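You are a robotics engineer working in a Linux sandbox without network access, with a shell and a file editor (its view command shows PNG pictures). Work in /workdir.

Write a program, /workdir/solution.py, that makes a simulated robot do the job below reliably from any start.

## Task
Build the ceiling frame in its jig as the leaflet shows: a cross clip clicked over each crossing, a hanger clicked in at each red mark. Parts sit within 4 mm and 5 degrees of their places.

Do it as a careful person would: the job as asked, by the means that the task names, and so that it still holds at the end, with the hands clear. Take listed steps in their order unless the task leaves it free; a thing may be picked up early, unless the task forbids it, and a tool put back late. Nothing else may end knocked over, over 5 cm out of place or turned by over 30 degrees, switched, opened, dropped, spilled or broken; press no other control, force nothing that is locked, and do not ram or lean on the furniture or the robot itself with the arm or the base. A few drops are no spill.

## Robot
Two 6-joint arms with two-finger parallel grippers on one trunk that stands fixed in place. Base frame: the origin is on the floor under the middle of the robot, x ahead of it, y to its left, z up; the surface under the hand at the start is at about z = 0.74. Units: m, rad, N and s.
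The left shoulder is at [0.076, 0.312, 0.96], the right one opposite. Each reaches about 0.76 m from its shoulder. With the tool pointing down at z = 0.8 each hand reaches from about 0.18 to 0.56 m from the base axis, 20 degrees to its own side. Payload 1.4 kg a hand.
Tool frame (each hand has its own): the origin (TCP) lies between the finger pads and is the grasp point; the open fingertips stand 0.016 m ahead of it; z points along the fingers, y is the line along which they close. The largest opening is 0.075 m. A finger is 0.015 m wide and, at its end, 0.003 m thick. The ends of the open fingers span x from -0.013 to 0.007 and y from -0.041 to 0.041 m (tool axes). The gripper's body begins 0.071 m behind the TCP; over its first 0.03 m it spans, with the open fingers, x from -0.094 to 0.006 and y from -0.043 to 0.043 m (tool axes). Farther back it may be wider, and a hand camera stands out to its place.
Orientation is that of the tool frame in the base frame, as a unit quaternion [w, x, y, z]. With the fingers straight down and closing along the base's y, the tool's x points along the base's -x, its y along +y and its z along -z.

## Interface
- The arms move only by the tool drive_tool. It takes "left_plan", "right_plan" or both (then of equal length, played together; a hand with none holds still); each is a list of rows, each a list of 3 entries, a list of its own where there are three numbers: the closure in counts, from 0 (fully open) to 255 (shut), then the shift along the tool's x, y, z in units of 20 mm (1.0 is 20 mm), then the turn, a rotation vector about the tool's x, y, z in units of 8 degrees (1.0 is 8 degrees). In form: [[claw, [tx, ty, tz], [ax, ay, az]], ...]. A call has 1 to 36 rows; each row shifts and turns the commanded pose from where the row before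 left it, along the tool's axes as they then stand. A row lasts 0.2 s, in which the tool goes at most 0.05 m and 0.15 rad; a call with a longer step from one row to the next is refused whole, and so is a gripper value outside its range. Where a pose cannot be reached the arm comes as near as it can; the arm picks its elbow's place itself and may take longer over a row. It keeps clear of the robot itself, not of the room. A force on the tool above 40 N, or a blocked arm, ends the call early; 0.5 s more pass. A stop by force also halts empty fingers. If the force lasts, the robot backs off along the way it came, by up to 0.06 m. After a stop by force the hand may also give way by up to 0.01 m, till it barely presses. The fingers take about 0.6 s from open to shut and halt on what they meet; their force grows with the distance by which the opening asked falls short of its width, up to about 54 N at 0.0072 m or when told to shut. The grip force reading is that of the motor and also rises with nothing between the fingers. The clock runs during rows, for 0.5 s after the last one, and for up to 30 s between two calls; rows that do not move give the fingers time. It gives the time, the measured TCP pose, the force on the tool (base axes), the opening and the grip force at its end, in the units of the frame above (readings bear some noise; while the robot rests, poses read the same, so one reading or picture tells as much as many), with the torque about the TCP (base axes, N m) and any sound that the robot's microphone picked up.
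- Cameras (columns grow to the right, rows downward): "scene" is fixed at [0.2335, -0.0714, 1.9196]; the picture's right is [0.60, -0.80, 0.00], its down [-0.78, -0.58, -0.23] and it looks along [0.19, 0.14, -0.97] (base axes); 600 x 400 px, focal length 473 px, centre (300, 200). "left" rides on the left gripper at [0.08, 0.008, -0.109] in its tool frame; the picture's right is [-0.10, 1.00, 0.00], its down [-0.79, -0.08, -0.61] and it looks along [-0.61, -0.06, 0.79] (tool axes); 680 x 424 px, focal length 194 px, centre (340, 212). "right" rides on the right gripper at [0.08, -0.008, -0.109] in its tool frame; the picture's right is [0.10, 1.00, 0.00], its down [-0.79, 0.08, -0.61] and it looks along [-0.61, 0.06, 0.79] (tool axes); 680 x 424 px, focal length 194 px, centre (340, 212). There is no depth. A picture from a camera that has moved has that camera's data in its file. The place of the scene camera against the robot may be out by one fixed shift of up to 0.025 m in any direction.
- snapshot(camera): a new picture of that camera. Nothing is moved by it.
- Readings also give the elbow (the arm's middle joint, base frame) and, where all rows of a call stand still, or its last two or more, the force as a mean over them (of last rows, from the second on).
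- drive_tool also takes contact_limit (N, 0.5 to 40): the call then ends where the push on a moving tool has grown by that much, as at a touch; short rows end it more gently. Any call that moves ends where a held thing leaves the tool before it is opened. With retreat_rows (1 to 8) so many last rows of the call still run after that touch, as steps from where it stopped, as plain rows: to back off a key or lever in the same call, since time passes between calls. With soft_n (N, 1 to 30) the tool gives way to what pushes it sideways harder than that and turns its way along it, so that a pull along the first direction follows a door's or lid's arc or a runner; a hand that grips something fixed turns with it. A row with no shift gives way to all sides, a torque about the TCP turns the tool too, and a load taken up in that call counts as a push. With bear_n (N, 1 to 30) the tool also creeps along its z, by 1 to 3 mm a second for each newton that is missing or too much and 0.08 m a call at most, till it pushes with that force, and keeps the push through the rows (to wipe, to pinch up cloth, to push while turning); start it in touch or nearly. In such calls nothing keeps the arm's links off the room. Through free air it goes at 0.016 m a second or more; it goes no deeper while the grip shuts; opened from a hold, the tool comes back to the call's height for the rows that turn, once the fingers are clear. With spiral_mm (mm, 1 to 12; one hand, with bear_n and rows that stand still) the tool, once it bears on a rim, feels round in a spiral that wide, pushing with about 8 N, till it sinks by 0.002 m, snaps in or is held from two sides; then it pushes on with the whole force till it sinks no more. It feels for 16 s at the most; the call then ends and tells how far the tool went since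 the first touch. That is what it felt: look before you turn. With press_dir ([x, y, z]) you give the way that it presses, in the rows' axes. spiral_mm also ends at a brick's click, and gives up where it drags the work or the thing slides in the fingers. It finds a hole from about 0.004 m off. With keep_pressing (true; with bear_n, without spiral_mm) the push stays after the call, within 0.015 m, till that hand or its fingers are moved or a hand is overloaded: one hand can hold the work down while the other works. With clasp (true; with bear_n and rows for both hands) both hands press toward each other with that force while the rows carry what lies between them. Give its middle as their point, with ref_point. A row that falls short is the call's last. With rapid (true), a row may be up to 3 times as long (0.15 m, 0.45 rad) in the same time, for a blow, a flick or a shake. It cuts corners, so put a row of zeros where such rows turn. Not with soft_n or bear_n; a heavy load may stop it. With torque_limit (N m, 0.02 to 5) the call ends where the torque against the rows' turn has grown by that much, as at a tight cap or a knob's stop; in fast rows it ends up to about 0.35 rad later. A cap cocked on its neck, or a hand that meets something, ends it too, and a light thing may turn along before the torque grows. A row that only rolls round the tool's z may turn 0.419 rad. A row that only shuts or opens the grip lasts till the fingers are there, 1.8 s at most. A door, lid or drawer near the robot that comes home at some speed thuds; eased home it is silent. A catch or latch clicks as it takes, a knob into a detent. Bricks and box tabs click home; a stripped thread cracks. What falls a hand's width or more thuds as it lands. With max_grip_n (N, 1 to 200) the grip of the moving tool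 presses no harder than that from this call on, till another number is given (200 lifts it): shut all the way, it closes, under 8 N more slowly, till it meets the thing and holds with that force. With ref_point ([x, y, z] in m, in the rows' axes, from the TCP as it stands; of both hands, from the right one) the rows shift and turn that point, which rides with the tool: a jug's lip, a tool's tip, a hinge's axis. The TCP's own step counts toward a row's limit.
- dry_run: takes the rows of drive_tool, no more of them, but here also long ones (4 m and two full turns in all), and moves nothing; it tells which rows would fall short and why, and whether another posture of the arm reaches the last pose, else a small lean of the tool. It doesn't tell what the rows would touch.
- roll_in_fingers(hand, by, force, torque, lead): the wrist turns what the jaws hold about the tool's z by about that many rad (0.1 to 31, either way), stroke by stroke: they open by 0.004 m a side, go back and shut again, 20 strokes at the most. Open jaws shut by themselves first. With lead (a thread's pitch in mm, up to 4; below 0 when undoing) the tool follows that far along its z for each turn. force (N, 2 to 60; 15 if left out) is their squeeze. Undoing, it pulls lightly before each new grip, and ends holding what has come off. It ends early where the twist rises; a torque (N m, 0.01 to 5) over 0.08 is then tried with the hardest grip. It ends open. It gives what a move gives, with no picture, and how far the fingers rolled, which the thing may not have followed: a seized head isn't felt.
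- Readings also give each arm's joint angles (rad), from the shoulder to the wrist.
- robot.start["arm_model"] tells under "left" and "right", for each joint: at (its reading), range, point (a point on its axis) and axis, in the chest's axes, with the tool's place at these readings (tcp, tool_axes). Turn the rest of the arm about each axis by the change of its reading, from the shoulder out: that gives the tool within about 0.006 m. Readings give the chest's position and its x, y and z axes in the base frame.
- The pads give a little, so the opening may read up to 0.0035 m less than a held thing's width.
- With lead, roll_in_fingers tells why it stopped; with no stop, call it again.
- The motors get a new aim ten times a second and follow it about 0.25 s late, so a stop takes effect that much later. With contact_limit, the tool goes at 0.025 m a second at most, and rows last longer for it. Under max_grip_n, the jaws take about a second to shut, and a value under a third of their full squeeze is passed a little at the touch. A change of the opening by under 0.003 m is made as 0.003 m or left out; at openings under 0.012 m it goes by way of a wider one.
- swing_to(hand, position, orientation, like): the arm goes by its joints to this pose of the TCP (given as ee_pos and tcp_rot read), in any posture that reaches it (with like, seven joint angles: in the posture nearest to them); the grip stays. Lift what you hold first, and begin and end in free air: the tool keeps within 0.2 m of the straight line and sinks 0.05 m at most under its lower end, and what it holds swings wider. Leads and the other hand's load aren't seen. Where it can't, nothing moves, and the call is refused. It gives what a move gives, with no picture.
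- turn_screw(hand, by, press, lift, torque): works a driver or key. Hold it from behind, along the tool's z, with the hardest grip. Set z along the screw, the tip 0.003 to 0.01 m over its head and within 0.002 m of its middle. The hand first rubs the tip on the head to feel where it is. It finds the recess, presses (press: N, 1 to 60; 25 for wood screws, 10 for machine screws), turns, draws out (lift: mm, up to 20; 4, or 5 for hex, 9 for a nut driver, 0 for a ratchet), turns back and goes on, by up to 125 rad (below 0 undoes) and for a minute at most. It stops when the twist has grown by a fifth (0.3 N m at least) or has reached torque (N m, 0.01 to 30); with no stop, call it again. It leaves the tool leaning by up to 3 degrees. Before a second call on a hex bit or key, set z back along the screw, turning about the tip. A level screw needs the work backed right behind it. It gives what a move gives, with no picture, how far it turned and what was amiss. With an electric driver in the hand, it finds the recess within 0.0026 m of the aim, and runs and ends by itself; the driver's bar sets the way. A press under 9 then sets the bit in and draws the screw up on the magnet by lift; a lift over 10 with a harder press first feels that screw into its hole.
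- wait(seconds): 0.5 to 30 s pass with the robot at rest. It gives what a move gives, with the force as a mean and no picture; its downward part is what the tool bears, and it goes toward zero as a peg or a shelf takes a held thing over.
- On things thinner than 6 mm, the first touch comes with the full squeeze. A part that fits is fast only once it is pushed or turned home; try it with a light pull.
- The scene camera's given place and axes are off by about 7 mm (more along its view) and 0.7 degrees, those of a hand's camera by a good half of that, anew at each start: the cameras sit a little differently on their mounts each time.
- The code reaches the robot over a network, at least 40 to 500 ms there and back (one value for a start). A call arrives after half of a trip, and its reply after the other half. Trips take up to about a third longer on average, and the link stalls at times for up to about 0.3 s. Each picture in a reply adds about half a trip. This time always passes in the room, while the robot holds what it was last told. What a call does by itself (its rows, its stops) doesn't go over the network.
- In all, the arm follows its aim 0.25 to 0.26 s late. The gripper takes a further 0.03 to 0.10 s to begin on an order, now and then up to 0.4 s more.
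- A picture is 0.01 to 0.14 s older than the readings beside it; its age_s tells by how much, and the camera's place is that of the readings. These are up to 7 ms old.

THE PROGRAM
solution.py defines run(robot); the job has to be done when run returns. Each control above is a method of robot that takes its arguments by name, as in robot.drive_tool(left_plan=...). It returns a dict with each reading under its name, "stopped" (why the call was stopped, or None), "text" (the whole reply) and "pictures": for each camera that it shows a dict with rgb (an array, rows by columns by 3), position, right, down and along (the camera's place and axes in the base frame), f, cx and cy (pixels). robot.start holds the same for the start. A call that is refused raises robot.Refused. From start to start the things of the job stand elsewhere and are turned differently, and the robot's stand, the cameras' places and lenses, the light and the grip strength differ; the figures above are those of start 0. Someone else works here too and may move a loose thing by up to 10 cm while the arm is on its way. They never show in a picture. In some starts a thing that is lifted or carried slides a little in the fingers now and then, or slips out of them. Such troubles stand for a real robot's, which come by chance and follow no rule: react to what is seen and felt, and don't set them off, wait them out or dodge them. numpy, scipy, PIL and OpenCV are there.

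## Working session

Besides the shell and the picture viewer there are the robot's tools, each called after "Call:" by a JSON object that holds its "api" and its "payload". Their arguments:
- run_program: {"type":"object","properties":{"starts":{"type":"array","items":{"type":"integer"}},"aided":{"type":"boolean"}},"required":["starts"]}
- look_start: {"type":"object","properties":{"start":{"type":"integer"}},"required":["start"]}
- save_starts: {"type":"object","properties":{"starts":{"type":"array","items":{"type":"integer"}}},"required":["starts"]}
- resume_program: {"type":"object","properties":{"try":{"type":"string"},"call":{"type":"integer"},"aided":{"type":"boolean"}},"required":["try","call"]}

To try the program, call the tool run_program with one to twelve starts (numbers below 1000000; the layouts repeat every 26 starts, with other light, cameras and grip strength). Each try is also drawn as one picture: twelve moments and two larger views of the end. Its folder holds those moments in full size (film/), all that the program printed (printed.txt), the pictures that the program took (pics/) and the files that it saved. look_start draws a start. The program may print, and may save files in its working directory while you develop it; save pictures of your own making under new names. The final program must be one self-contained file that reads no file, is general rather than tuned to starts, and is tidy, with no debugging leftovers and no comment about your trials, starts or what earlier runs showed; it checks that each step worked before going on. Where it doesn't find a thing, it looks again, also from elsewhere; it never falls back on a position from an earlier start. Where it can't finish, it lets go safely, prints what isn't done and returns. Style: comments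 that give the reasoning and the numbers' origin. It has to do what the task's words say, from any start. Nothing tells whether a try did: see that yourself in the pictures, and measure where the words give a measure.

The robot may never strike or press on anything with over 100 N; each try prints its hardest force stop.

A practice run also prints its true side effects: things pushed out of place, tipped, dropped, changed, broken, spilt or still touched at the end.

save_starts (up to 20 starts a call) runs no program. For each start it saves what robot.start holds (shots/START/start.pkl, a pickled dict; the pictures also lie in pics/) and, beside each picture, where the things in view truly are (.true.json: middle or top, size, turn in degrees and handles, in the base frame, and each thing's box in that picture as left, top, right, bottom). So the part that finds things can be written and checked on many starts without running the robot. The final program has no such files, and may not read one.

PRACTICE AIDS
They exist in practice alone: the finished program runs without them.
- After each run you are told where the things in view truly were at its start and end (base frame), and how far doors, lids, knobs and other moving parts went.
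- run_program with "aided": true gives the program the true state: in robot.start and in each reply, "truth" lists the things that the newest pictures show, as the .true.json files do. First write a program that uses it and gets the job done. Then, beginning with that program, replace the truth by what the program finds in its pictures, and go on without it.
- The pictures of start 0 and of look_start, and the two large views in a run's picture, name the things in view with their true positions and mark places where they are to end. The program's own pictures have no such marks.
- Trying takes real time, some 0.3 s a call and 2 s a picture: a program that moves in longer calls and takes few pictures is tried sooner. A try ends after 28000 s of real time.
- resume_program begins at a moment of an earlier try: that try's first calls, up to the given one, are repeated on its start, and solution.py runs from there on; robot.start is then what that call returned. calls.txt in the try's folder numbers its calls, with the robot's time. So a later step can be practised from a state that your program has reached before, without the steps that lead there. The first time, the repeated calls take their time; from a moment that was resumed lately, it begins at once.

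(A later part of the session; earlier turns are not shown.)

```bash
cd /workdir && ls && wc -l src/*.py && cat src/a_geometry.py src/b_models.py
```

```text
build.py
dev
pics
runs
shots
solution.py
src
start0
v
   98 src/a_geometry.py
  157 src/b_models.py
  247 src/c_vision.py
  251 src/d_arm.py
   89 src/e_room.py
  144 src/f_search.py
  287 src/g_plan.py
  502 src/h_job.py
 1775 total
import math

import cv2
import numpy as np
from scipy.spatial import ConvexHull, cKDTree
from scipy.spatial.distance import cdist
from scipy.spatial.transform import Rotation

MM = 1e-3
DEG = math.pi / 180
TABLE = 0.74                      # height of the table top
UP = np.array([0.0, 0.0, 1.0])
RNG = np.random.default_rng(0)
log = print  #DEV


# ---------------------------------------------------------------------------------------------
# Poses: 4 x 4 matrices. Every helper also takes stacks of them.
# ---------------------------------------------------------------------------------------------

def rot(vec):
    return Rotation.from_rotvec(vec).as_matrix()


def rotvec(R):
    return Rotation.from_matrix(R).as_rotvec()


def about(axis, angle):
    """Rotation by angle about the x (0), y (1) or z (2) axis."""
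    angle = np.asarray(angle, float)
    i, j = (axis + 1) % 3, (axis + 2) % 3
    R = np.zeros(angle.shape + (3, 3))
    R[..., axis, axis] = 1
    R[..., i, i] = R[..., j, j] = np.cos(angle)
    R[..., j, i] = np.sin(angle)
    R[..., i, j] = -np.sin(angle)
    return R


def pose(p=(0, 0, 0), R=np.eye(3)):
    p = np.asarray(p, float)
    T = np.zeros(np.broadcast_shapes(p.shape[:-1], R.shape[:-2]) + (4, 4))
    T[..., :3, :3], T[..., :3, 3], T[..., 3, 3] = R, p, 1
    return T


def inv(T):
    Rt = np.swapaxes(T[..., :3, :3], -1, -2)
    return pose(-(Rt @ T[..., :3, 3:])[..., 0], Rt)


def carry(T, P):
    """Points P (n x 3), given in the frame T, in the frame that T is given in."""
    return P @ np.swapaxes(T[..., :3, :3], -1, -2) + T[..., None, :3, 3]


def nudge(T, d):
    """T shifted by d[:3] and turned by d[3:] about its own origin, both in world axes."""
    d = np.asarray(d, float)
    return pose(T[..., :3, 3] + d[..., :3], rot(d[..., 3:]) @ T[..., :3, :3])


def gap(A, B):
    """The nudge that takes B to A."""
    turn = rotvec(A[..., :3, :3] @ np.swapaxes(B[..., :3, :3], -1, -2))
    return np.concatenate([A[..., :3, 3] - B[..., :3, 3], turn], -1)


def raised(T, height):
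    return pose(height * UP) @ T


def norm(v):
    return np.linalg.norm(v, axis=-1)


def skew(v):
    return np.cross(np.eye(3), v)


def spread(shift_mm, turn_deg, axes=np.eye(3)):
    """Covariance of a pose's error (a nudge), from standard deviations along the given axes."""
    L = np.zeros((6, 6))
    L[:3, :3], L[3:, 3:] = axes * np.multiply(shift_mm, MM), axes * np.multiply(turn_deg, DEG)
    return L @ L.T


def levered(covariance, lever):
    """The same error, as it shows at a point that lies lever away."""
    A = np.eye(6)
    A[:3, 3:] = -skew(lever)
    return A @ covariance @ A.T


def tool_axes(yaw, pitch=0.0):
    """Fingers down, leaning by pitch (degrees) towards the compass direction yaw."""
    return about(2, np.multiply(yaw, DEG)) @ about(1, math.pi - np.multiply(pitch, DEG))


# ---------------------------------------------------------------------------------------------
# Shapes of the things, in mm, as measured in close hand-camera pictures.
# ---------------------------------------------------------------------------------------------

def mirrored(items):
    """Boxes or segments (two corners each), completed by their mirror images in x and y."""
    out = {}
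    for a, b in items:
        for m in ((1, 1, 1), (-1, 1, 1), (1, -1, 1), (-1, -1, 1)):
            ends = np.array([a, b], float) * m
            out.setdefault(tuple(np.sort(ends, 0).ravel()), ends * MM)
    return np.array(list(out.values()))


def box_edges(lo, hi):
    edges = []
    for a in range(3):
        for i in (lo, hi):
            for j in (lo, hi):
                ends = np.array([lo, hi], float)
                ends[:, (a + 1) % 3], ends[:, (a + 2) % 3] = i[(a + 1) % 3], j[(a + 2) % 3]
                edges.append(ends)
    return edges


def sample(segments, step):
    """Points along segments, and the direction of the segment at each."""
    points, directions = [], []
    for a, b in segments:
        n = max(1, round(norm(b - a) / step))
        points.append(a + np.outer((np.arange(n) + 0.5) / n, b - a))
        directions.append(np.tile((b - a) / norm(b - a), (n, 1)))
    return np.concatenate(points), np.concatenate(directions)


class Shape:
    """A body made of boxes, symmetric in x and y, with what pictures show of it.

    edges maps a weight to the segments that count so much in a match; without it, the boxes'
    own edges are taken. paint is a colour and the spots that have it."""

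    def __init__(self, name, boxes, step, edges=None, paint=(None, ())):
        self.name, self.colour = name, paint[0]
        self.spots = mirrored((p, p) for p in paint[1]).reshape(-1, 2, 3)[:, 0]
        self.boxes = np.sort(mirrored(boxes), 1)
        self.lo, self.hi = self.boxes[:, 0].min(0), self.boxes[:, 1].max(0)
        self.middle = (self.lo + self.hi) / 2
        if edges is None:
            P, D = sample([e for box in self.boxes for e in box_edges(*box)], step * MM)
            # At a real edge one or three of the four quarters around it are solid.
            u, v = np.roll(D, 1, 1) * 0.2 * MM, np.roll(D, 2, 1) * 0.2 * MM
            solid = sum(self.distance(P + i * u + j * v) == 0 for i in (-1, 1) for j in (-1, 1))
            groups = {1: (P[solid % 2 == 1], D[solid % 2 == 1])}
        else:
            groups = {weight: sample(mirrored(segments), step * MM) for weight, segments in edges.items()}
        self.points, self.directions = map(np.concatenate, zip(*groups.values()))
        self.weights = np.concatenate([np.full(len(P), weight) for weight, (P, D) in groups.items()])

    def distance(self, P):
        """Distance of points from the body, 0 inside it."""
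        least = np.inf
        for lo, hi in self.boxes:
            out = P - np.clip(P, lo, hi)
            least = np.minimum(least, np.einsum("...i,...i", out, out))
        return np.sqrt(least)

    def hides(self, eye, P):
        """Whether the body is in the line of sight from eye to each point."""
        ray = P - eye
        ray[np.abs(ray) < 1e-9] = 1e-9
        a = (self.boxes[:, 0] + 0.05 * MM - eye) / ray[:, None]
        b = (self.boxes[:, 1] - 0.05 * MM - eye) / ray[:, None]
        enter, leave = np.minimum(a, b).max(2), np.maximum(a, b).min(2)
        return ((enter < leave) & (leave > 0) & (enter < 1 - 0.3 * MM / norm(ray)[:, None])).any(1)


# Colours: a layer of Picture.colour, the value at which it is surely not that colour, and that
# at which it surely is. In green excess, gold measures 0.25, wood 0.1, the table 0 and red -0.7.
GOLD, RED, GREY = (2, 0.1, 0.18), (2, -0.12, -0.24), (1, 0.6, 0.35)


def channel(name, half, mark=None):
    """C profile, 47 x 18, along x, open side up. The origin is under the middle of its floor.
    Few edges run across it, and only they tell its place lengthwise, so they count more."""
    boxes = [((-half, -23.5, 0), (half, 23.5, 1)), ((-half, 22.5, 0), (half, 23.5, 18)),
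             ((-half, 18.3, 17), (half, 23.5, 18))]
    edges = {1: [((-half, y, z), (half, y, z)) for y, z in ((23.5, 18), (18.3, 18), (23.5, 0), (8, 1.3))],
             2: [((half, 23.5, 0), (half, 23.5, 18))],
             5: [((half, -23.5, 1), (half, 23.5, 1)), ((half, 18.3, 18), (half, 23.5, 18))]}
    if mark is None:
        return Shape(name, boxes, 3, edges, (GREY, [(x, y, 1) for x in range(10, half, 25) for y in (0, 14)]))
    # The tabs on the floor beside each red mark, and the ends of the marks on the lips.
    edges[2] += [((mark + x, -5, z), (mark + x, 5, z)) for x, z in ((-22.5, 6), (-16.5, 1), (16.5, 1), (22.5, 6))]
    edges[15] = [((mark + x, 18.3, 18), (mark + x, 23.5, 18)) for x in (-15.3, 15.3)]
    return Shape(name, boxes, 3, edges, (RED, [(mark + x, 21, 18) for x in (-10, 0, 10)]))


PLATE = 11.6                      # top of the jig's plate
PITCH, GAUGE, MARK = 125, 60, 62.5  # short slots at y = 0, +-125; long at x = +-60; red marks at +-62.5
RAIL_BOXES = [
    ((121.1, -164.5, PLATE), (136.7, 164.5, 21.3)),
    ((GAUGE - 36.9, 170.9, PLATE), (GAUGE + 36.9, 186.4, 39.7)),
    *[((100.4, y + s * 25.2, PLATE), (121.1, y + s * 37.6, 21.3)) for y in (0, PITCH) for s in (-1, 1)],
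    *[((GAUGE + s * 24.5, 155.9, PLATE), (GAUGE + s * 36.9, 170.9, 39.7)) for s in (-1, 1)]]
JIG = Shape("jig", [((-139.8, -189.2, 0), (139.8, 189.2, PLATE)), *RAIL_BOXES], 5)
RAILS = Shape("the jig without the middle of its plate",
              [((125, -189.2, 0), (139.8, 189.2, PLATE)), ((-139.8, 175, 0), (139.8, 189.2, PLATE)), *RAIL_BOXES], 50)
SHORT = channel("short channel", 120)
LONG = channel("long channel", 170, MARK)
# A U of sheet metal with a rib on top. The bends are round, so the top looks a little small.
CLIP = Shape("clip", [((-25, -17.6, 27.7), (25, 17.6, 28.6)), ((24.6, -17.9, 0), (24.8, 17.9, 27.7)),
                      ((-15.5, -3.6, 28.6), (15.5, 3.6, 29.6))], 2,
             {1: [((-25, 17.6, 28.6), (25, 17.6, 28.6)), ((25, -17.6, 28.6), (25, 17.6, 28.6)),
                  ((24.7, 18, 0), (24.7, 18, 27)), ((24.7, -18, 0), (24.7, 18, 0))],
              0.3: [((-15.5, 3.6, 29), (15.5, 3.6, 29)), ((15.5, -3.6, 29), (15.5, 3.6, 29))]},
             (GOLD, [*[(x, y, 28) for x in (6, 18) for y in (0, 11)], *[(24.7, 9, z) for z in (8, 20)]]))
HANGER = Shape("hanger", [((-16, -18, 0), (16, 18, 21)), ((-7, -6, 21), (7, 6, 105))], 2.5,
               paint=(GREY, [(9, 10, 10), *[(0, 0, z) for z in range(35, 100, 15)]]))
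# The leaflet's board, with z out of its face and x up along it. It leans back by 30 degrees.
LEAFLET = Shape("leaflet", [((-150, -210, -60), (150, 210, 0))], 6,
                {1: [((-150, 210, 0), (150, 210, 0)), ((150, -210, 0), (150, 210, 0))]})
LEAFLET_ON_FOOT = pose(R=about(1, -60 * DEG)) @ pose((0.15, 0, 0))
# The beam that carries the arms, and their two posts; the origin lies between the shoulders.
TRUNK = Shape("trunk", [((-75, -520, -190), (75, 520, -105)), ((-45, 255, -105), (45, 345, 40))], 100)
PARKED_ARM = Shape("parked arm", [((-130, -160, -200), (130, 160, 200))], 100)

# A finger, in the tool frame; y counts outward from its pad. Its front face lies at x = 6.5.
FINGER_OUTER = np.array([(6.5, -0.1, 15), (6.5, 2.7, 6), (6.5, 4.3, -4), (6.5, 6.7, -16),
                         (6.5, 14.4, -34), (6.5, 21, -50)])
FINGER_BACK = np.array([(-2, 0, 15), (-13, 0, 6), (-24, 0, -10), (-37, 0, -30)])
FINGER_END = np.array([(6.5, 0.5, 10.8), (6.5, 2.5, 10.8)])
# The same as two convex pieces, a millimetre too large, for what a finger hides.
FINGER_PLANES = [ConvexHull(np.array(corners) * MM).equations for corners in (
    [(7.5, 0, 13), (7.5, 3.5, 13), (-3, 0, 17), (-3, 3, 17), (-15, 0, 6), (-30, 0, -16),
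     (7.5, 0, -16), (7.5, 8, -16)],
    [(7.5, 0, -16), (7.5, 8, -16), (-30, 0, -16), (7.5, 0, -65), (7.5, 28, -65), (-70, 0, -65)])]
# The outline of the gripper's body as the hand's camera sees it.
BODY_HALF = np.array([(6, 66, -63), (6, 60, -75), (6, 40, -86), (6, 33, -130)]) * MM
BODY_OUTLINE = np.r_[BODY_HALF, BODY_HALF[::-1] * (1, -1, 1)]


def on_fingers(points_mm, opening):
    """Points given for one finger, placed on both."""
    P = np.asarray(points_mm) * MM + (0, opening / 2, 0)
    return np.concatenate([P, P * (1, -1, 1)])


class Fingers:
    """The outline of both fingers as the hand's camera sees it."""
    name, colour = "fingers", None

    def __init__(self, opening):
        pairs = [*zip(FINGER_OUTER, FINGER_OUTER[1:]), *zip(FINGER_BACK, FINGER_BACK[1:]), *[FINGER_END] * 3]
        self.points, self.directions = sample(on_fingers(pairs, opening), 2 * MM)
        self.weights = np.ones(len(self.points))
```

```bash
cd /workdir && cat src/c_vision.py src/d_arm.py
```

```text
# ---------------------------------------------------------------------------------------------
# Vision: a known shape is laid over the edges in a picture.
# ---------------------------------------------------------------------------------------------

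class Picture:
    """A hand camera's picture, with the best known pose of the camera and the tool."""
    BINS = 12                     # edge directions that are told apart
    GRADES = 1500                 # colours are kept as small integers, to save memory

    def __init__(self, shot, tool, mount, opening, doubt=None):
        rgb, self.f = shot["rgb"], shot["f"]
        self.rgb = rgb  #DEV
        self.centre = np.array([shot["cx"], shot["cy"]]) - 0.5
        self.size = np.array(rgb.shape[1::-1])
        self.tool, self.mount, self.opening, self.tool_doubt = tool, mount, opening, doubt
        self.sighted = False      # whether the jig has confirmed that pose
        # Logarithms make an edge equally strong in light and in shade.
        g = np.log(rgb.astype(np.float32) + 20)
        colour = cv2.GaussianBlur(np.dstack([
            g.mean(2), 2 * (g[..., 0] - g[..., 2]), 2 * g[..., 1] - g[..., 0] - g[..., 2]]), (0, 0), 0.7)
        self.colour = np.rint(colour * self.GRADES).astype(np.int16)
        self.edge_distance = self.measure_edges(colour)
        self.glare = cv2.erode(cv2.medianBlur(rgb.min(2), 3), np.ones((3, 3))) > 240
        outline = carry(inv(mount), BODY_OUTLINE)
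        outline = np.rint(self.centre + self.f * outline[:, :2] / outline[:, 2:]).astype(np.int32)
        self.body = cv2.fillPoly(np.zeros(rgb.shape[:2], np.uint8), [outline], 1) > 0

    @property
    def camera(self):
        return self.tool @ self.mount

    def doubt(self, T):
        """How uncertain this view of a thing at T is."""
        return levered(self.tool_doubt, T[:3, 3] - self.tool[:3, 3])

    def measure_edges(self, colour):
        """For each direction, every pixel's distance (in quarters) from the nearest edge that runs that way."""
        gx, gy = (cv2.Sobel(colour, cv2.CV_32F, i, 1 - i, scale=1 / 8) for i in (1, 0))
        xx, yy, xy = (gx * gx).sum(2), (gy * gy).sum(2), (gx * gy).sum(2)
        angle = 0.5 * np.arctan2(2 * xy, xx - yy)
        strength = np.sqrt((xx + yy + np.hypot(xx - yy, 2 * xy)) / 2)
        # Most pixels lie on plain surfaces, so a low percentile tells the camera's grain.
        faint = max(0.025, 3 * float(np.percentile(strength, 30)))
        dx, dy = ((1000 * strength * f(angle)).astype(np.int16) for f in (np.cos, np.sin))
        edge = cv2.Canny(dx, dy, 1000 * faint, 1500 * faint, L2gradient=True) > 0
        maps = []
        for k in range(self.BINS):
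            fits = edge & (np.abs(np.sin(angle - k * math.pi / self.BINS)) < math.sin(15 * DEG))
            distance = cv2.distanceTransform((~fits).astype(np.uint8), cv2.DIST_L2, 3)
            maps.append((4 * np.minimum(distance, 63.75)).astype(np.uint8))
        return np.array(maps)

    def project(self, P):
        """Pixels of world points, and whether they are in the frame and beside the gripper's body."""
        Q = carry(inv(self.camera), P)
        uv = self.centre + self.f * Q[..., :2] / np.maximum(Q[..., 2:], 1e-3)
        inside = (Q[..., 2] > 0.02) & (uv > 4).all(-1) & (uv < self.size - 5).all(-1)
        return uv, inside & ~self.lookup(self.body, uv)

    def lookup(self, mask, uv):
        u, v = np.moveaxis(np.clip(np.rint(uv), 0, self.size - 1).astype(int), -1, 0)
        return mask[v, u]

    def behind_fingers(self, P):
        eye, P = self.mount[:3, 3], carry(inv(self.tool), P)
        hidden = np.zeros(len(P), bool)
        for side in (1, -1):
            flip, pad = np.array([1, side, 1]), np.array([0, self.opening / 2, 0])
            start, ray = eye * flip - pad, (P - eye) * flip
            for planes in FINGER_PLANES:
                rate = ray @ planes[:, :3].T + 1e-12
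                t = -(planes[:, :3] @ start + planes[:, 3]) / rate
                enter = np.where(rate < 0, t, 0).max(1)
                hidden |= enter < np.minimum(np.where(rate > 0, t, 1).min(1), 1)
        return hidden

    def shows(self, P, bodies):
        """Which world points are in view; bodies are (shape, pose) pairs that may hide them."""
        seen = self.project(P)[1]
        seen[seen] = ~self.behind_fingers(P[seen])
        for shape, T in bodies:
            back = inv(T)
            seen[seen] = ~shape.hides((back @ self.camera)[:3, 3], carry(back, P[seen]))
        return seen

    def rate(self, P, D, poses, tolerance):
        """Quick match (0 to 1) of edge points P with directions D, for a whole stack of poses."""
        out, worth = [], (1 / (1 + (np.arange(256) / (4 * tolerance)) ** 2) ** 2).astype(np.float32)
        for chunk in np.array_split((inv(self.camera) @ poses).astype(np.float32), 1 + len(poses) // 2000):
            x, y, z = np.moveaxis(chunk[:, :3, :3] @ P.T.astype(np.float32) + chunk[:, :3, 3:], 1, 0)
            a, b, c = np.moveaxis(chunk[:, :3, :3] @ D.T.astype(np.float32), 1, 0)
            z = np.maximum(z, 1e-3)
            u, v = (np.rint(self.f * w / z + o).astype(np.int32) for w, o in zip((x, y), self.centre))
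            k = np.rint(np.arctan2(x * c - a * z, b * z - y * c) * (self.BINS / math.pi)).astype(np.int32)
            inside = (u >= 0) & (v >= 0) & (u < self.size[0]) & (v < self.size[1])
            d = self.edge_distance[k % self.BINS, v * inside, u * inside]
            out.append(np.where(inside, worth[d], 0.2).mean(1))
        return np.concatenate(out)

    def offsets(self, P, D, window):
        """For world edge points: how many pixels beside each the picture has an edge, how far that
        can be trusted, how well it matches, and how the offset changes as the point moves."""
        R = self.camera[:3, :3]
        Q, D = carry(inv(self.camera), P), D @ R
        ray = Q[:, :2] / Q[:, 2:]
        along = D[:, :2] - ray * D[:, 2:]
        along /= norm(along)[:, None] + 1e-12
        normal = along[:, ::-1] * (-1, 1)
        slope = np.c_[normal, -(normal * ray).sum(1)] * (self.f / Q[:, 2:]) @ R.T
        reach = max(3, round(2.5 * window))
        steps = np.arange(-reach - 1, reach + 1.1, 0.5)
        line = (self.centre + self.f * ray)[:, None] + steps[:, None] * normal[:, None]
        colour = sum(cv2.remap(self.colour, (line + o * along[:, None]).astype(np.float32), None,
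                               cv2.INTER_LINEAR, borderMode=cv2.BORDER_REPLICATE) for o in (-1.2, 0, 1.2))
        g = norm(np.subtract(colour[:, 2:], colour[:, :-2], dtype=np.float32)) / (3 * self.GRADES)
        before, here, after = g[:, :-2], g[:, 1:-1], g[:, 2:]
        peak = (here >= before) & (here > after)
        place = steps[2:-2] + peak * 0.25 * (before - after) / np.minimum(before - 2 * here + after, -1e-9)
        weight = peak * here ** 2 / (here ** 2 + 0.04 ** 2) * np.exp(-0.5 * (place / window) ** 2)
        total = weight.sum(1)
        # Where bare metal shines white, no edge can show: it gets the benefit of the doubt.
        quality = np.maximum(weight.max(1), 0.6 * self.lookup(self.glare, self.centre + self.f * ray))
        return (weight * place).sum(1) / (total + 1e-9), total / (total + 0.15), quality, slope


class Match:
    """A fitted pose. score: how well edges and colour match (0 to 1); seen: share of the edges
    that are in view; extent: how much outline that is; odd: distance from the expected pose in
    standard deviations."""

    def __init__(self, T, score=0.0, seen=0.0, extent=0.0, odd=0.0, covariance=None):
        self.pose, self.score, self.seen, self.extent = T, score, seen, extent
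        self.odd, self.covariance = odd, covariance


def visible_edges(pic, shape, T, others):
    """Points, directions and weights of the edges in view, and each point's share of its spot in
    the picture: a face seen edge-on lays all its edges on one line, and that counts only once."""
    if isinstance(shape, Fingers):
        return shape.points, shape.directions, shape.weights, shape.weights
    P = carry(T, shape.points)
    seen = pic.shows(P, [(shape, T), *others])
    uv = pic.project(P[seen])[0]
    crowd = cKDTree(uv).query_ball_point(uv, 2, return_length=True)
    return shape.points[seen], shape.directions[seen], shape.weights[seen], 1 / crowd


def colour_factor(pic, shape, T, others):
    """1 if most of the shape's spots have its colour, down to 0.55 if none has."""
    P = carry(T, shape.spots) if shape.colour else np.zeros((0, 3))
    uv = pic.project(P[pic.shows(P, others)])[0]
    if len(uv) < 3:
        return 1.0
    layer, no, yes = shape.colour
    has = np.clip((pic.lookup(pic.colour, uv)[:, layer] / pic.GRADES - no) / (yes - no), 0, 1)
    return 0.55 + 0.45 * min(1, np.maximum(has, 0.5 * pic.lookup(pic.glare, uv)).mean() / 0.6)


def refine(pic, shape, T, expected, doubt, others, windows=(2.5, 1.5, 1.0)):
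    """Gauss-Newton fit of a pose to the edges near it; doubt is the spread() about expected."""
    prior = np.linalg.inv(doubt)
    for window in windows:
        P, D, weight, share = visible_edges(pic, shape, T, others)
        if len(P) < 20:
            return Match(T)
        for _ in range(3):
            arm = P @ T[:3, :3].T
            offset, trust, quality, slope = pic.offsets(arm + T[:3, 3], D @ T[:3, :3].T, window)
            trust *= np.sqrt(weight * share)
            J = np.c_[slope, np.cross(arm, slope)]
            H = J.T @ (J * trust[:, None]) + prior
            T = nudge(T, np.linalg.solve(H, J.T @ (trust * offset) + prior @ gap(expected, T)))
    off = gap(T, expected)
    score = np.average(quality, weights=weight * share) * colour_factor(pic, shape, T, others)
    return Match(T, score, len(P) / len(shape.points), weight @ share, math.sqrt(off @ prior @ off), np.linalg.inv(H))


def best_of(matches, penalties):
    """Chance scores about 0.4. What a match has beyond that counts by the outline that it rests on."""
    most = max(m.extent for m in matches) + 1e-9
    return matches[np.argmax([(m.score - 0.4) * math.sqrt(m.extent / most) - p for m, p in zip(matches, penalties)])]


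def draw(weights, count):
    """Indices, in random order, each about as often as its weight says."""
    marks = (np.arange(count) + RNG.random()) / count * weights.sum()
    return RNG.permutation(np.searchsorted(np.cumsum(weights), marks))


def locate(pic, shape, expected, doubt, others=(), tries=1500, keep=4):
    """Finds a shape near its expected pose. Thin parts have many parallel edges, and a fit locks
    on the wrong one as readily as on the right one, so it starts from the best of many guesses."""
    P, D, weight, share = visible_edges(pic, shape, expected, others)
    if len(P) < 20:
        return Match(expected)
    some = draw(weight * share, min(150, len(P)))
    scale = np.linalg.cholesky(doubt).T
    guesses = RNG.normal(size=(tries, 6)) * 1.3
    for tolerance, scatter in ((5, 0.4), (3, 0.15), (2, 0)):
        rating = pic.rate(P[some], D[some], nudge(expected, guesses @ scale), tolerance)
        guesses = guesses[np.argsort(0.002 * norm(guesses) ** 2 - rating)]
        if scatter:
            guesses = np.repeat(guesses[:tries // 25], 15, 0)
            guesses += RNG.normal(size=guesses.shape) * scatter
    starts, outlines = [expected], [pic.project(carry(expected, P[some]))[0]]
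    for T in nudge(expected, guesses[:200] @ scale):
        outline = pic.project(carry(T, P[some]))[0]
        if len(starts) <= keep and norm(np.array(outlines) - outline).mean(1).min() > 2:
            starts.append(T)
            outlines.append(outline)
    matches = [refine(pic, shape, T, expected, doubt, others) for T in starts]
    return best_of(matches, [0.002 * m.odd ** 2 for m in matches])


def distinct(poses, rating, count, apart, turned):
    """The best-rated poses that differ from each other by a distance or by an angle."""
    chosen = []
    for T in poses[np.argsort(-rating)[:60 * count]]:
        if all(norm(T[:3, 3] - S[:3, 3]) > apart or np.trace(T[:3, :3].T @ S[:3, :3]) < 1 + 2 * math.cos(turned)
               for S in chosen):
            chosen.append(T)
            if len(chosen) == count:
                break
    return chosen


def grid(xs, ys, yaws, z=TABLE):
    x, y, yaw = (a.ravel() for a in np.meshgrid(xs, ys, yaws))
    return pose(np.c_[x, y, np.full_like(x, z)], about(2, yaw))


def find_jig(pic):
    """The jig, seen by an arm whose readings may still be out by 10 mm and 6 degrees."""
    places = grid(np.arange(0.26, 0.58, 0.008), np.arange(-0.2, 0.28, 0.008), np.arange(-18, 19, 3) * DEG)
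    tops = np.nonzero(JIG.points[:, 2] > 20 * MM)[0]
    some = RNG.permutation(tops)[:120]
    rating = pic.rate(JIG.points[some], JIG.directions[some], places, 5)
    matches = []
    for T in distinct(places, rating, 8, 0.02, 5 * DEG):
        # The error of tilt turns the jig about the point of the table that the camera looks at.
        for _ in range(2):
            match = locate(pic, JIG, T, spread(6, 2), keep=2)
            T = match.pose
        matches.append(match)
    return max(matches, key=lambda m: m.score * min(1, m.seen / 0.3))


# ---------------------------------------------------------------------------------------------
# An arm. Lengths and limits are those of robot.start["arm_model"]. The joints are counted as
# azimuth, shoulder, elbow, wrist pitch, wrist yaw (0 when straight) and roll.
# ---------------------------------------------------------------------------------------------

UPPER, FORE, FORE_OFFSET, WRIST = 0.264, 0.245, 0.06, 0.0739
TCP_FROM_WRIST = np.array([0.044, 0, 0.1664])
LOWEST = np.array([-2.2, -1.0, 0.3, -1.536, -1.536, -2.06])   # below 0.3 the elbow is straight
HIGHEST = np.array([2.2, 2.06, 3.05, 1.536, 1.536, 2.06])
# Room kept to the limits: for the readings' error, and at the elbow for control near full reach.
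RESERVE = np.array([0, 0.1, 0.3, 0.12, 0.12, 0.12])
# Each joint is a spring towards its aim (N m / rad, from the force read while pressing on a top).
STIFFNESS = np.array([80, 80, 80, 10, 10, 10])
# Friction holds a joint 3 to 10 mrad behind its aim. A run-up, always from the same side and from
# above, makes that lag the same each time: the hand then lands within about 0.6 mm.
RUN_UP = np.outer([1, 1, 0.66, 0.33, 0], [-14, -30, -25, 25, -16, -16]) * 1e-3


def chain(q):
    """Tool pose, and a point and the axis of each joint, from the foot of the shoulder."""
    q = np.moveaxis(np.asarray(q, float), -1, 0)
    base = about(2, q[0])
    upper, fore, link = (base @ about(1, a) for a in np.cumsum(q[1:4], 0))
    shoulder = base[..., 0] * 0.02
    elbow = shoulder + upper[..., 2] * UPPER
    bend = elbow + fore[..., 2] * FORE - fore[..., 0] * FORE_OFFSET
    wrist = bend + link[..., 2] * WRIST
    R = link @ about(0, q[4]) @ about(2, q[5])
    points = np.stack([0 * shoulder, shoulder, elbow, bend, wrist, wrist], -2)
    axes = np.stack([base[..., 2], *[base[..., 1]] * 3, link[..., 0], R[..., 2]], -2)
    return pose(wrist + R @ TCP_FROM_WRIST, R), points, axes


def unchain(T):
    """Joint angles (elbow up) for tool poses. Out of reach, the elbow comes out straight."""
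    R = T[..., :3, :3]
    wrist = T[..., :3, 3] - R @ TCP_FROM_WRIST
    azimuth = np.arctan2(wrist[..., 1], wrist[..., 0])
    A = about(2, -azimuth) @ R
    lean = np.arctan2(A[..., 0, 2], A[..., 2, 2]) % (2 * math.pi)
    yaw = -np.arcsin(np.clip(A[..., 1, 2], -1, 1))
    roll = np.arctan2(A[..., 1, 0], A[..., 1, 1])
    r = norm(wrist[..., :2]) - 0.02 - WRIST * np.sin(lean)
    z = wrist[..., 2] - WRIST * np.cos(lean)
    fore = math.hypot(FORE, FORE_OFFSET)
    fold = np.arccos(np.clip((r * r + z * z - UPPER ** 2 - fore ** 2) / (2 * UPPER * fore), -1, 1))
    shoulder = np.arctan2(r, z) - np.arctan2(fore * np.sin(fold), UPPER + fore * np.cos(fold))
    elbow = fold + math.atan2(FORE_OFFSET, FORE)
    return np.stack([azimuth, shoulder, elbow, lean - shoulder - elbow, yaw, roll], -1)


def within_limits(q, reserve=1.0):
    return ((q > LOWEST + reserve * RESERVE) & (q < HIGHEST - reserve * RESERVE)).all(-1)


class Trouble(Exception):
    """A step did not go as planned."""


class Arm:
    """Moves one hand and knows where it truly is.

    The readings are out by some degrees. Every sight of the jig tells the true pose of the hand,
    and a model of the errors is fitted to these: a shift of the arm's foot, an offset and a sag
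    at each joint, and an offset of the tool."""
    PRIOR = np.r_[np.array([20, 20, 2]) * MM, np.full(6, 2.5 * DEG), np.array([0.01, 3, 3, 5, 5, 5]) * DEG,
                  np.full(3, 1 * MM), np.full(3, 0.3 * DEG)]
    FLOOR = spread(0.8, 0.2)      # what the model does not explain

    def __init__(self, link, hand):
        self.link, self.hand = link, hand
        self.side = 1 if hand == "left" else -1
        self.foot = np.array([0.06, 0.3 * self.side, 0.96])
        # The camera's place on the hand as the task gives it, until the fingers tell it better.
        axes = np.array([[-0.0974 * self.side, -0.7873, -0.6089], [0.9952, -0.077 * self.side, -0.0597 * self.side],
                         [0, -0.6118, 0.791]])
        self.mount = pose((0.08, 0.008 * self.side, -0.1095), rot(rotvec(axes)))
        self.errors, self.errors_doubt = np.zeros(len(self.PRIOR)), np.diag(self.PRIOR ** 2)
        self.sightings = []
        self.trim = np.eye(4)         # what the latest sight of the jig adds to the model, hereabouts
        self.claw = 0
        self.aim = self.read_joints   # the readings that the joints are expected to come to

    # -- readings --

    def reading(self, name):
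        return self.link.state[f"{self.hand}_{name}"]

    @property
    def opening(self):
        return self.reading("opening")

    @property
    def read_joints(self):
        w, x, y, z = self.reading("tcp_rot")
        return unchain(pose(self.reading("ee_pos") - self.foot, Rotation.from_quat([x, y, z, w]).as_matrix()))

    @property
    def joints(self):
        return self.read_joints + self.bend(self.read_joints, self.errors)

    @property
    def tool(self):
        return self.forward(self.joints)

    # -- the model --

    @staticmethod
    def bend(q, errors):
        """True minus read joint angles. The sag goes with the lever that the hand's weight has."""
        T, points, axes = chain(q)
        weight = T[..., None, :3, 3] + (T[..., :3, :3] @ (-0.03, 0, -0.11))[..., None, :]
        return errors[3:9] + errors[9:15] * (np.cross(weight - points, -UP) * axes).sum(-1)

    @property
    def true_foot(self):
        return self.foot + self.errors[:3]

    def model(self, q, errors):
        return pose(self.foot + errors[:3]) @ chain(q)[0] @ nudge(np.eye(4), errors[15:])

    def forward(self, q):
        return self.trim @ self.model(q, self.errors)

    def backward(self, T):
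        return unchain(pose(-self.true_foot) @ inv(self.trim) @ T @ inv(nudge(np.eye(4), self.errors[15:])))

    def predict(self, read):
        """True tool poses for joint readings, and how they change with the model's numbers."""
        T, *moved = (self.model(read + self.bend(read, e), e)
                     for e in [self.errors, *(self.errors + 1e-5 * np.eye(len(self.errors)))])
        return T, np.stack([gap(M, T) for M in moved], -1) / 1e-5

    def doubt(self, read):
        J = self.predict(read)[1]
        return J @ self.errors_doubt @ J.T + self.FLOOR

    def learn(self, true_tool, covariance):
        """Takes in a sighting of the present pose; it replaces an earlier one from much the same."""
        here = self.read_joints
        self.sightings = [s for s in self.sightings if np.abs(s[0] - here).max() > 0.12]
        self.sightings.append((here, true_tool, np.linalg.inv(np.linalg.cholesky(covariance + self.FLOOR))))
        read, seen, whiten = map(np.array, zip(*self.sightings))
        for turn in range(4):
            T, J = self.predict(read)
            miss, J = (whiten @ gap(seen, T)[..., None])[..., 0], whiten @ J
            trust = 1 / np.sqrt(1 + (norm(miss) / 6) ** 2) if turn else np.ones(len(miss))
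            miss, J = (miss * trust[:, None]).ravel(), np.concatenate(J * trust[:, None, None])
            self.errors_doubt = np.linalg.inv(J.T @ J + np.diag(self.PRIOR ** -2))
            self.errors = self.errors + self.errors_doubt @ (J.T @ miss - self.errors / self.PRIOR ** 2)
        self.trim = true_tool @ inv(self.predict(here)[0])

    # -- moving --

    def send(self, steps, **options):
        """Plays rows, given as 4 x 4 steps in the tool frame."""
        rows = [[self.claw, (S[:3, 3] / 0.02).tolist(), (rotvec(S[:3, :3]) / (8 * DEG)).tolist()] for S in steps]
        for k in range(0, len(rows), 36):
            stopped = self.link.drive({f"{self.hand}_plan": rows[k:k + 36], **options})
            if stopped:
                self.aim = self.read_joints
                raise Trouble(stopped)

    def play(self, aims):
        """Aims the joints at these readings, one in each row."""
        T = chain(np.array([self.aim, *aims]))[0]
        self.send(inv(T[:-1]) @ T[1:])
        self.aim = aims[-1]

    def as_read(self, q):
        return q - self.bend(q - self.bend(q, self.errors), self.errors)

    def paced(self, aims, stride):
        """Rows along a finely spaced path of aims, within the limits of a row."""
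        aims = np.array([self.aim, *np.clip(aims, LOWEST + 0.03, HIGHEST - 0.03)])
        T = chain(aims)[0]
        steps = gap(T[1:], T[:-1])
        effort = np.maximum(norm(steps[:, :3]) / stride, norm(steps[:, 3:]) / 0.14)
        clock = np.r_[0, np.cumsum(np.maximum(effort, np.abs(np.diff(aims, axis=0)).max(1) / 0.2) + 1e-9)]
        marks = np.linspace(0, clock[-1], math.ceil(clock[-1]) + 1)
        if len(marks) > 3:        # half-length rows at both ends soften the start and the stop
            marks = np.sort(np.r_[marks, marks[1] / 2, marks[-1] - marks[1] / 2])
        return np.stack([np.interp(marks[1:], clock, joint) for joint in aims.T], -1)

    def follow(self, path, stride=0.04, run_up=False):
        """Goes along a finely spaced path of true joint angles. What the hand is still off after
        a run-up comes from its weight, and is made up for from there on."""
        aims = self.paced(self.as_read(path), stride)
        self.play(np.r_[aims, aims[-1] + RUN_UP] if run_up else aims)
        if run_up:
            self.aim = self.read_joints

    def line(self, goal, stride=0.02, run_up=False):
        """Goes straight to a true tool pose."""
        start = self.forward(self.aim + self.bend(self.aim, self.errors))
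        self.follow(self.backward(nudge(start, np.outer(np.linspace(0, 1, 9)[1:], gap(goal, start)))), stride, run_up)

    def settle(self, goal, tolerance=1 * MM, tries=2):
        """Height counts half: it is the least repeatable, and the least important."""
        for _ in range(tries):
            self.line(goal, run_up=True)
            miss = gap(goal, self.tool)
            if norm(miss[:3] * (1, 1, 0.5)) < tolerance and norm(miss[3:]) * 0.12 < tolerance:
                break

    def arrive(self, goal):
        """Goes straight to a pose from a settled one. Gives how far it stays short along the fingers."""
        for aim in range(2):
            start = self.forward(self.aim + self.bend(self.aim, self.errors))
            short = (inv(self.tool) @ goal)[2, 3]
            if not aim or 1.5 * MM < short < 6 * MM:
                self.line(start @ pose(short * UP) if aim else goal, 0.01)
        return (inv(self.tool) @ goal)[2, 3]

    def bearing(self, tools, spot, force):
        """Aims that make the hand, held at these poses, push with a force at a spot (tool frame).

        Aiming the hand beyond what it touches would tilt it and drag it outward by a centimetre.
        Instead each joint's spring is wound up by just the torque that this force puts on it."""
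        read = self.as_read(self.backward(tools))
        T, points, axes = chain(read)
        torque = (np.cross(carry(T, spot[None]) - points, np.asarray(force)[..., None, :]) * axes).sum(-1)
        return read + torque / STIFFNESS

    def set_opening(self, width, **options):
        self.claw = int(np.clip(round(255 * (1 - width / 0.075)), 0, 255))
        self.send([np.eye(4)], **options)

    def look(self):
        return Picture(self.link.snapshot(self.hand), self.tool, self.mount, self.opening, self.doubt(self.read_joints))


class Link:
    """The robot's calls, with the latest readings and the sounds heard."""

    def __init__(self, robot):
        self.robot, self.state = robot, robot.start
        self.snapped = False

    def drive(self, arguments):
        try:
            self.state = self.robot.drive_tool(**arguments)
        except self.robot.Refused as refusal:
            return str(refusal)
        self.snapped |= "snap" in self.state["text"]
        return self.state["stopped"]

    def snapshot(self, camera):
        return self.robot.snapshot(camera=camera)["pictures"][camera]
```

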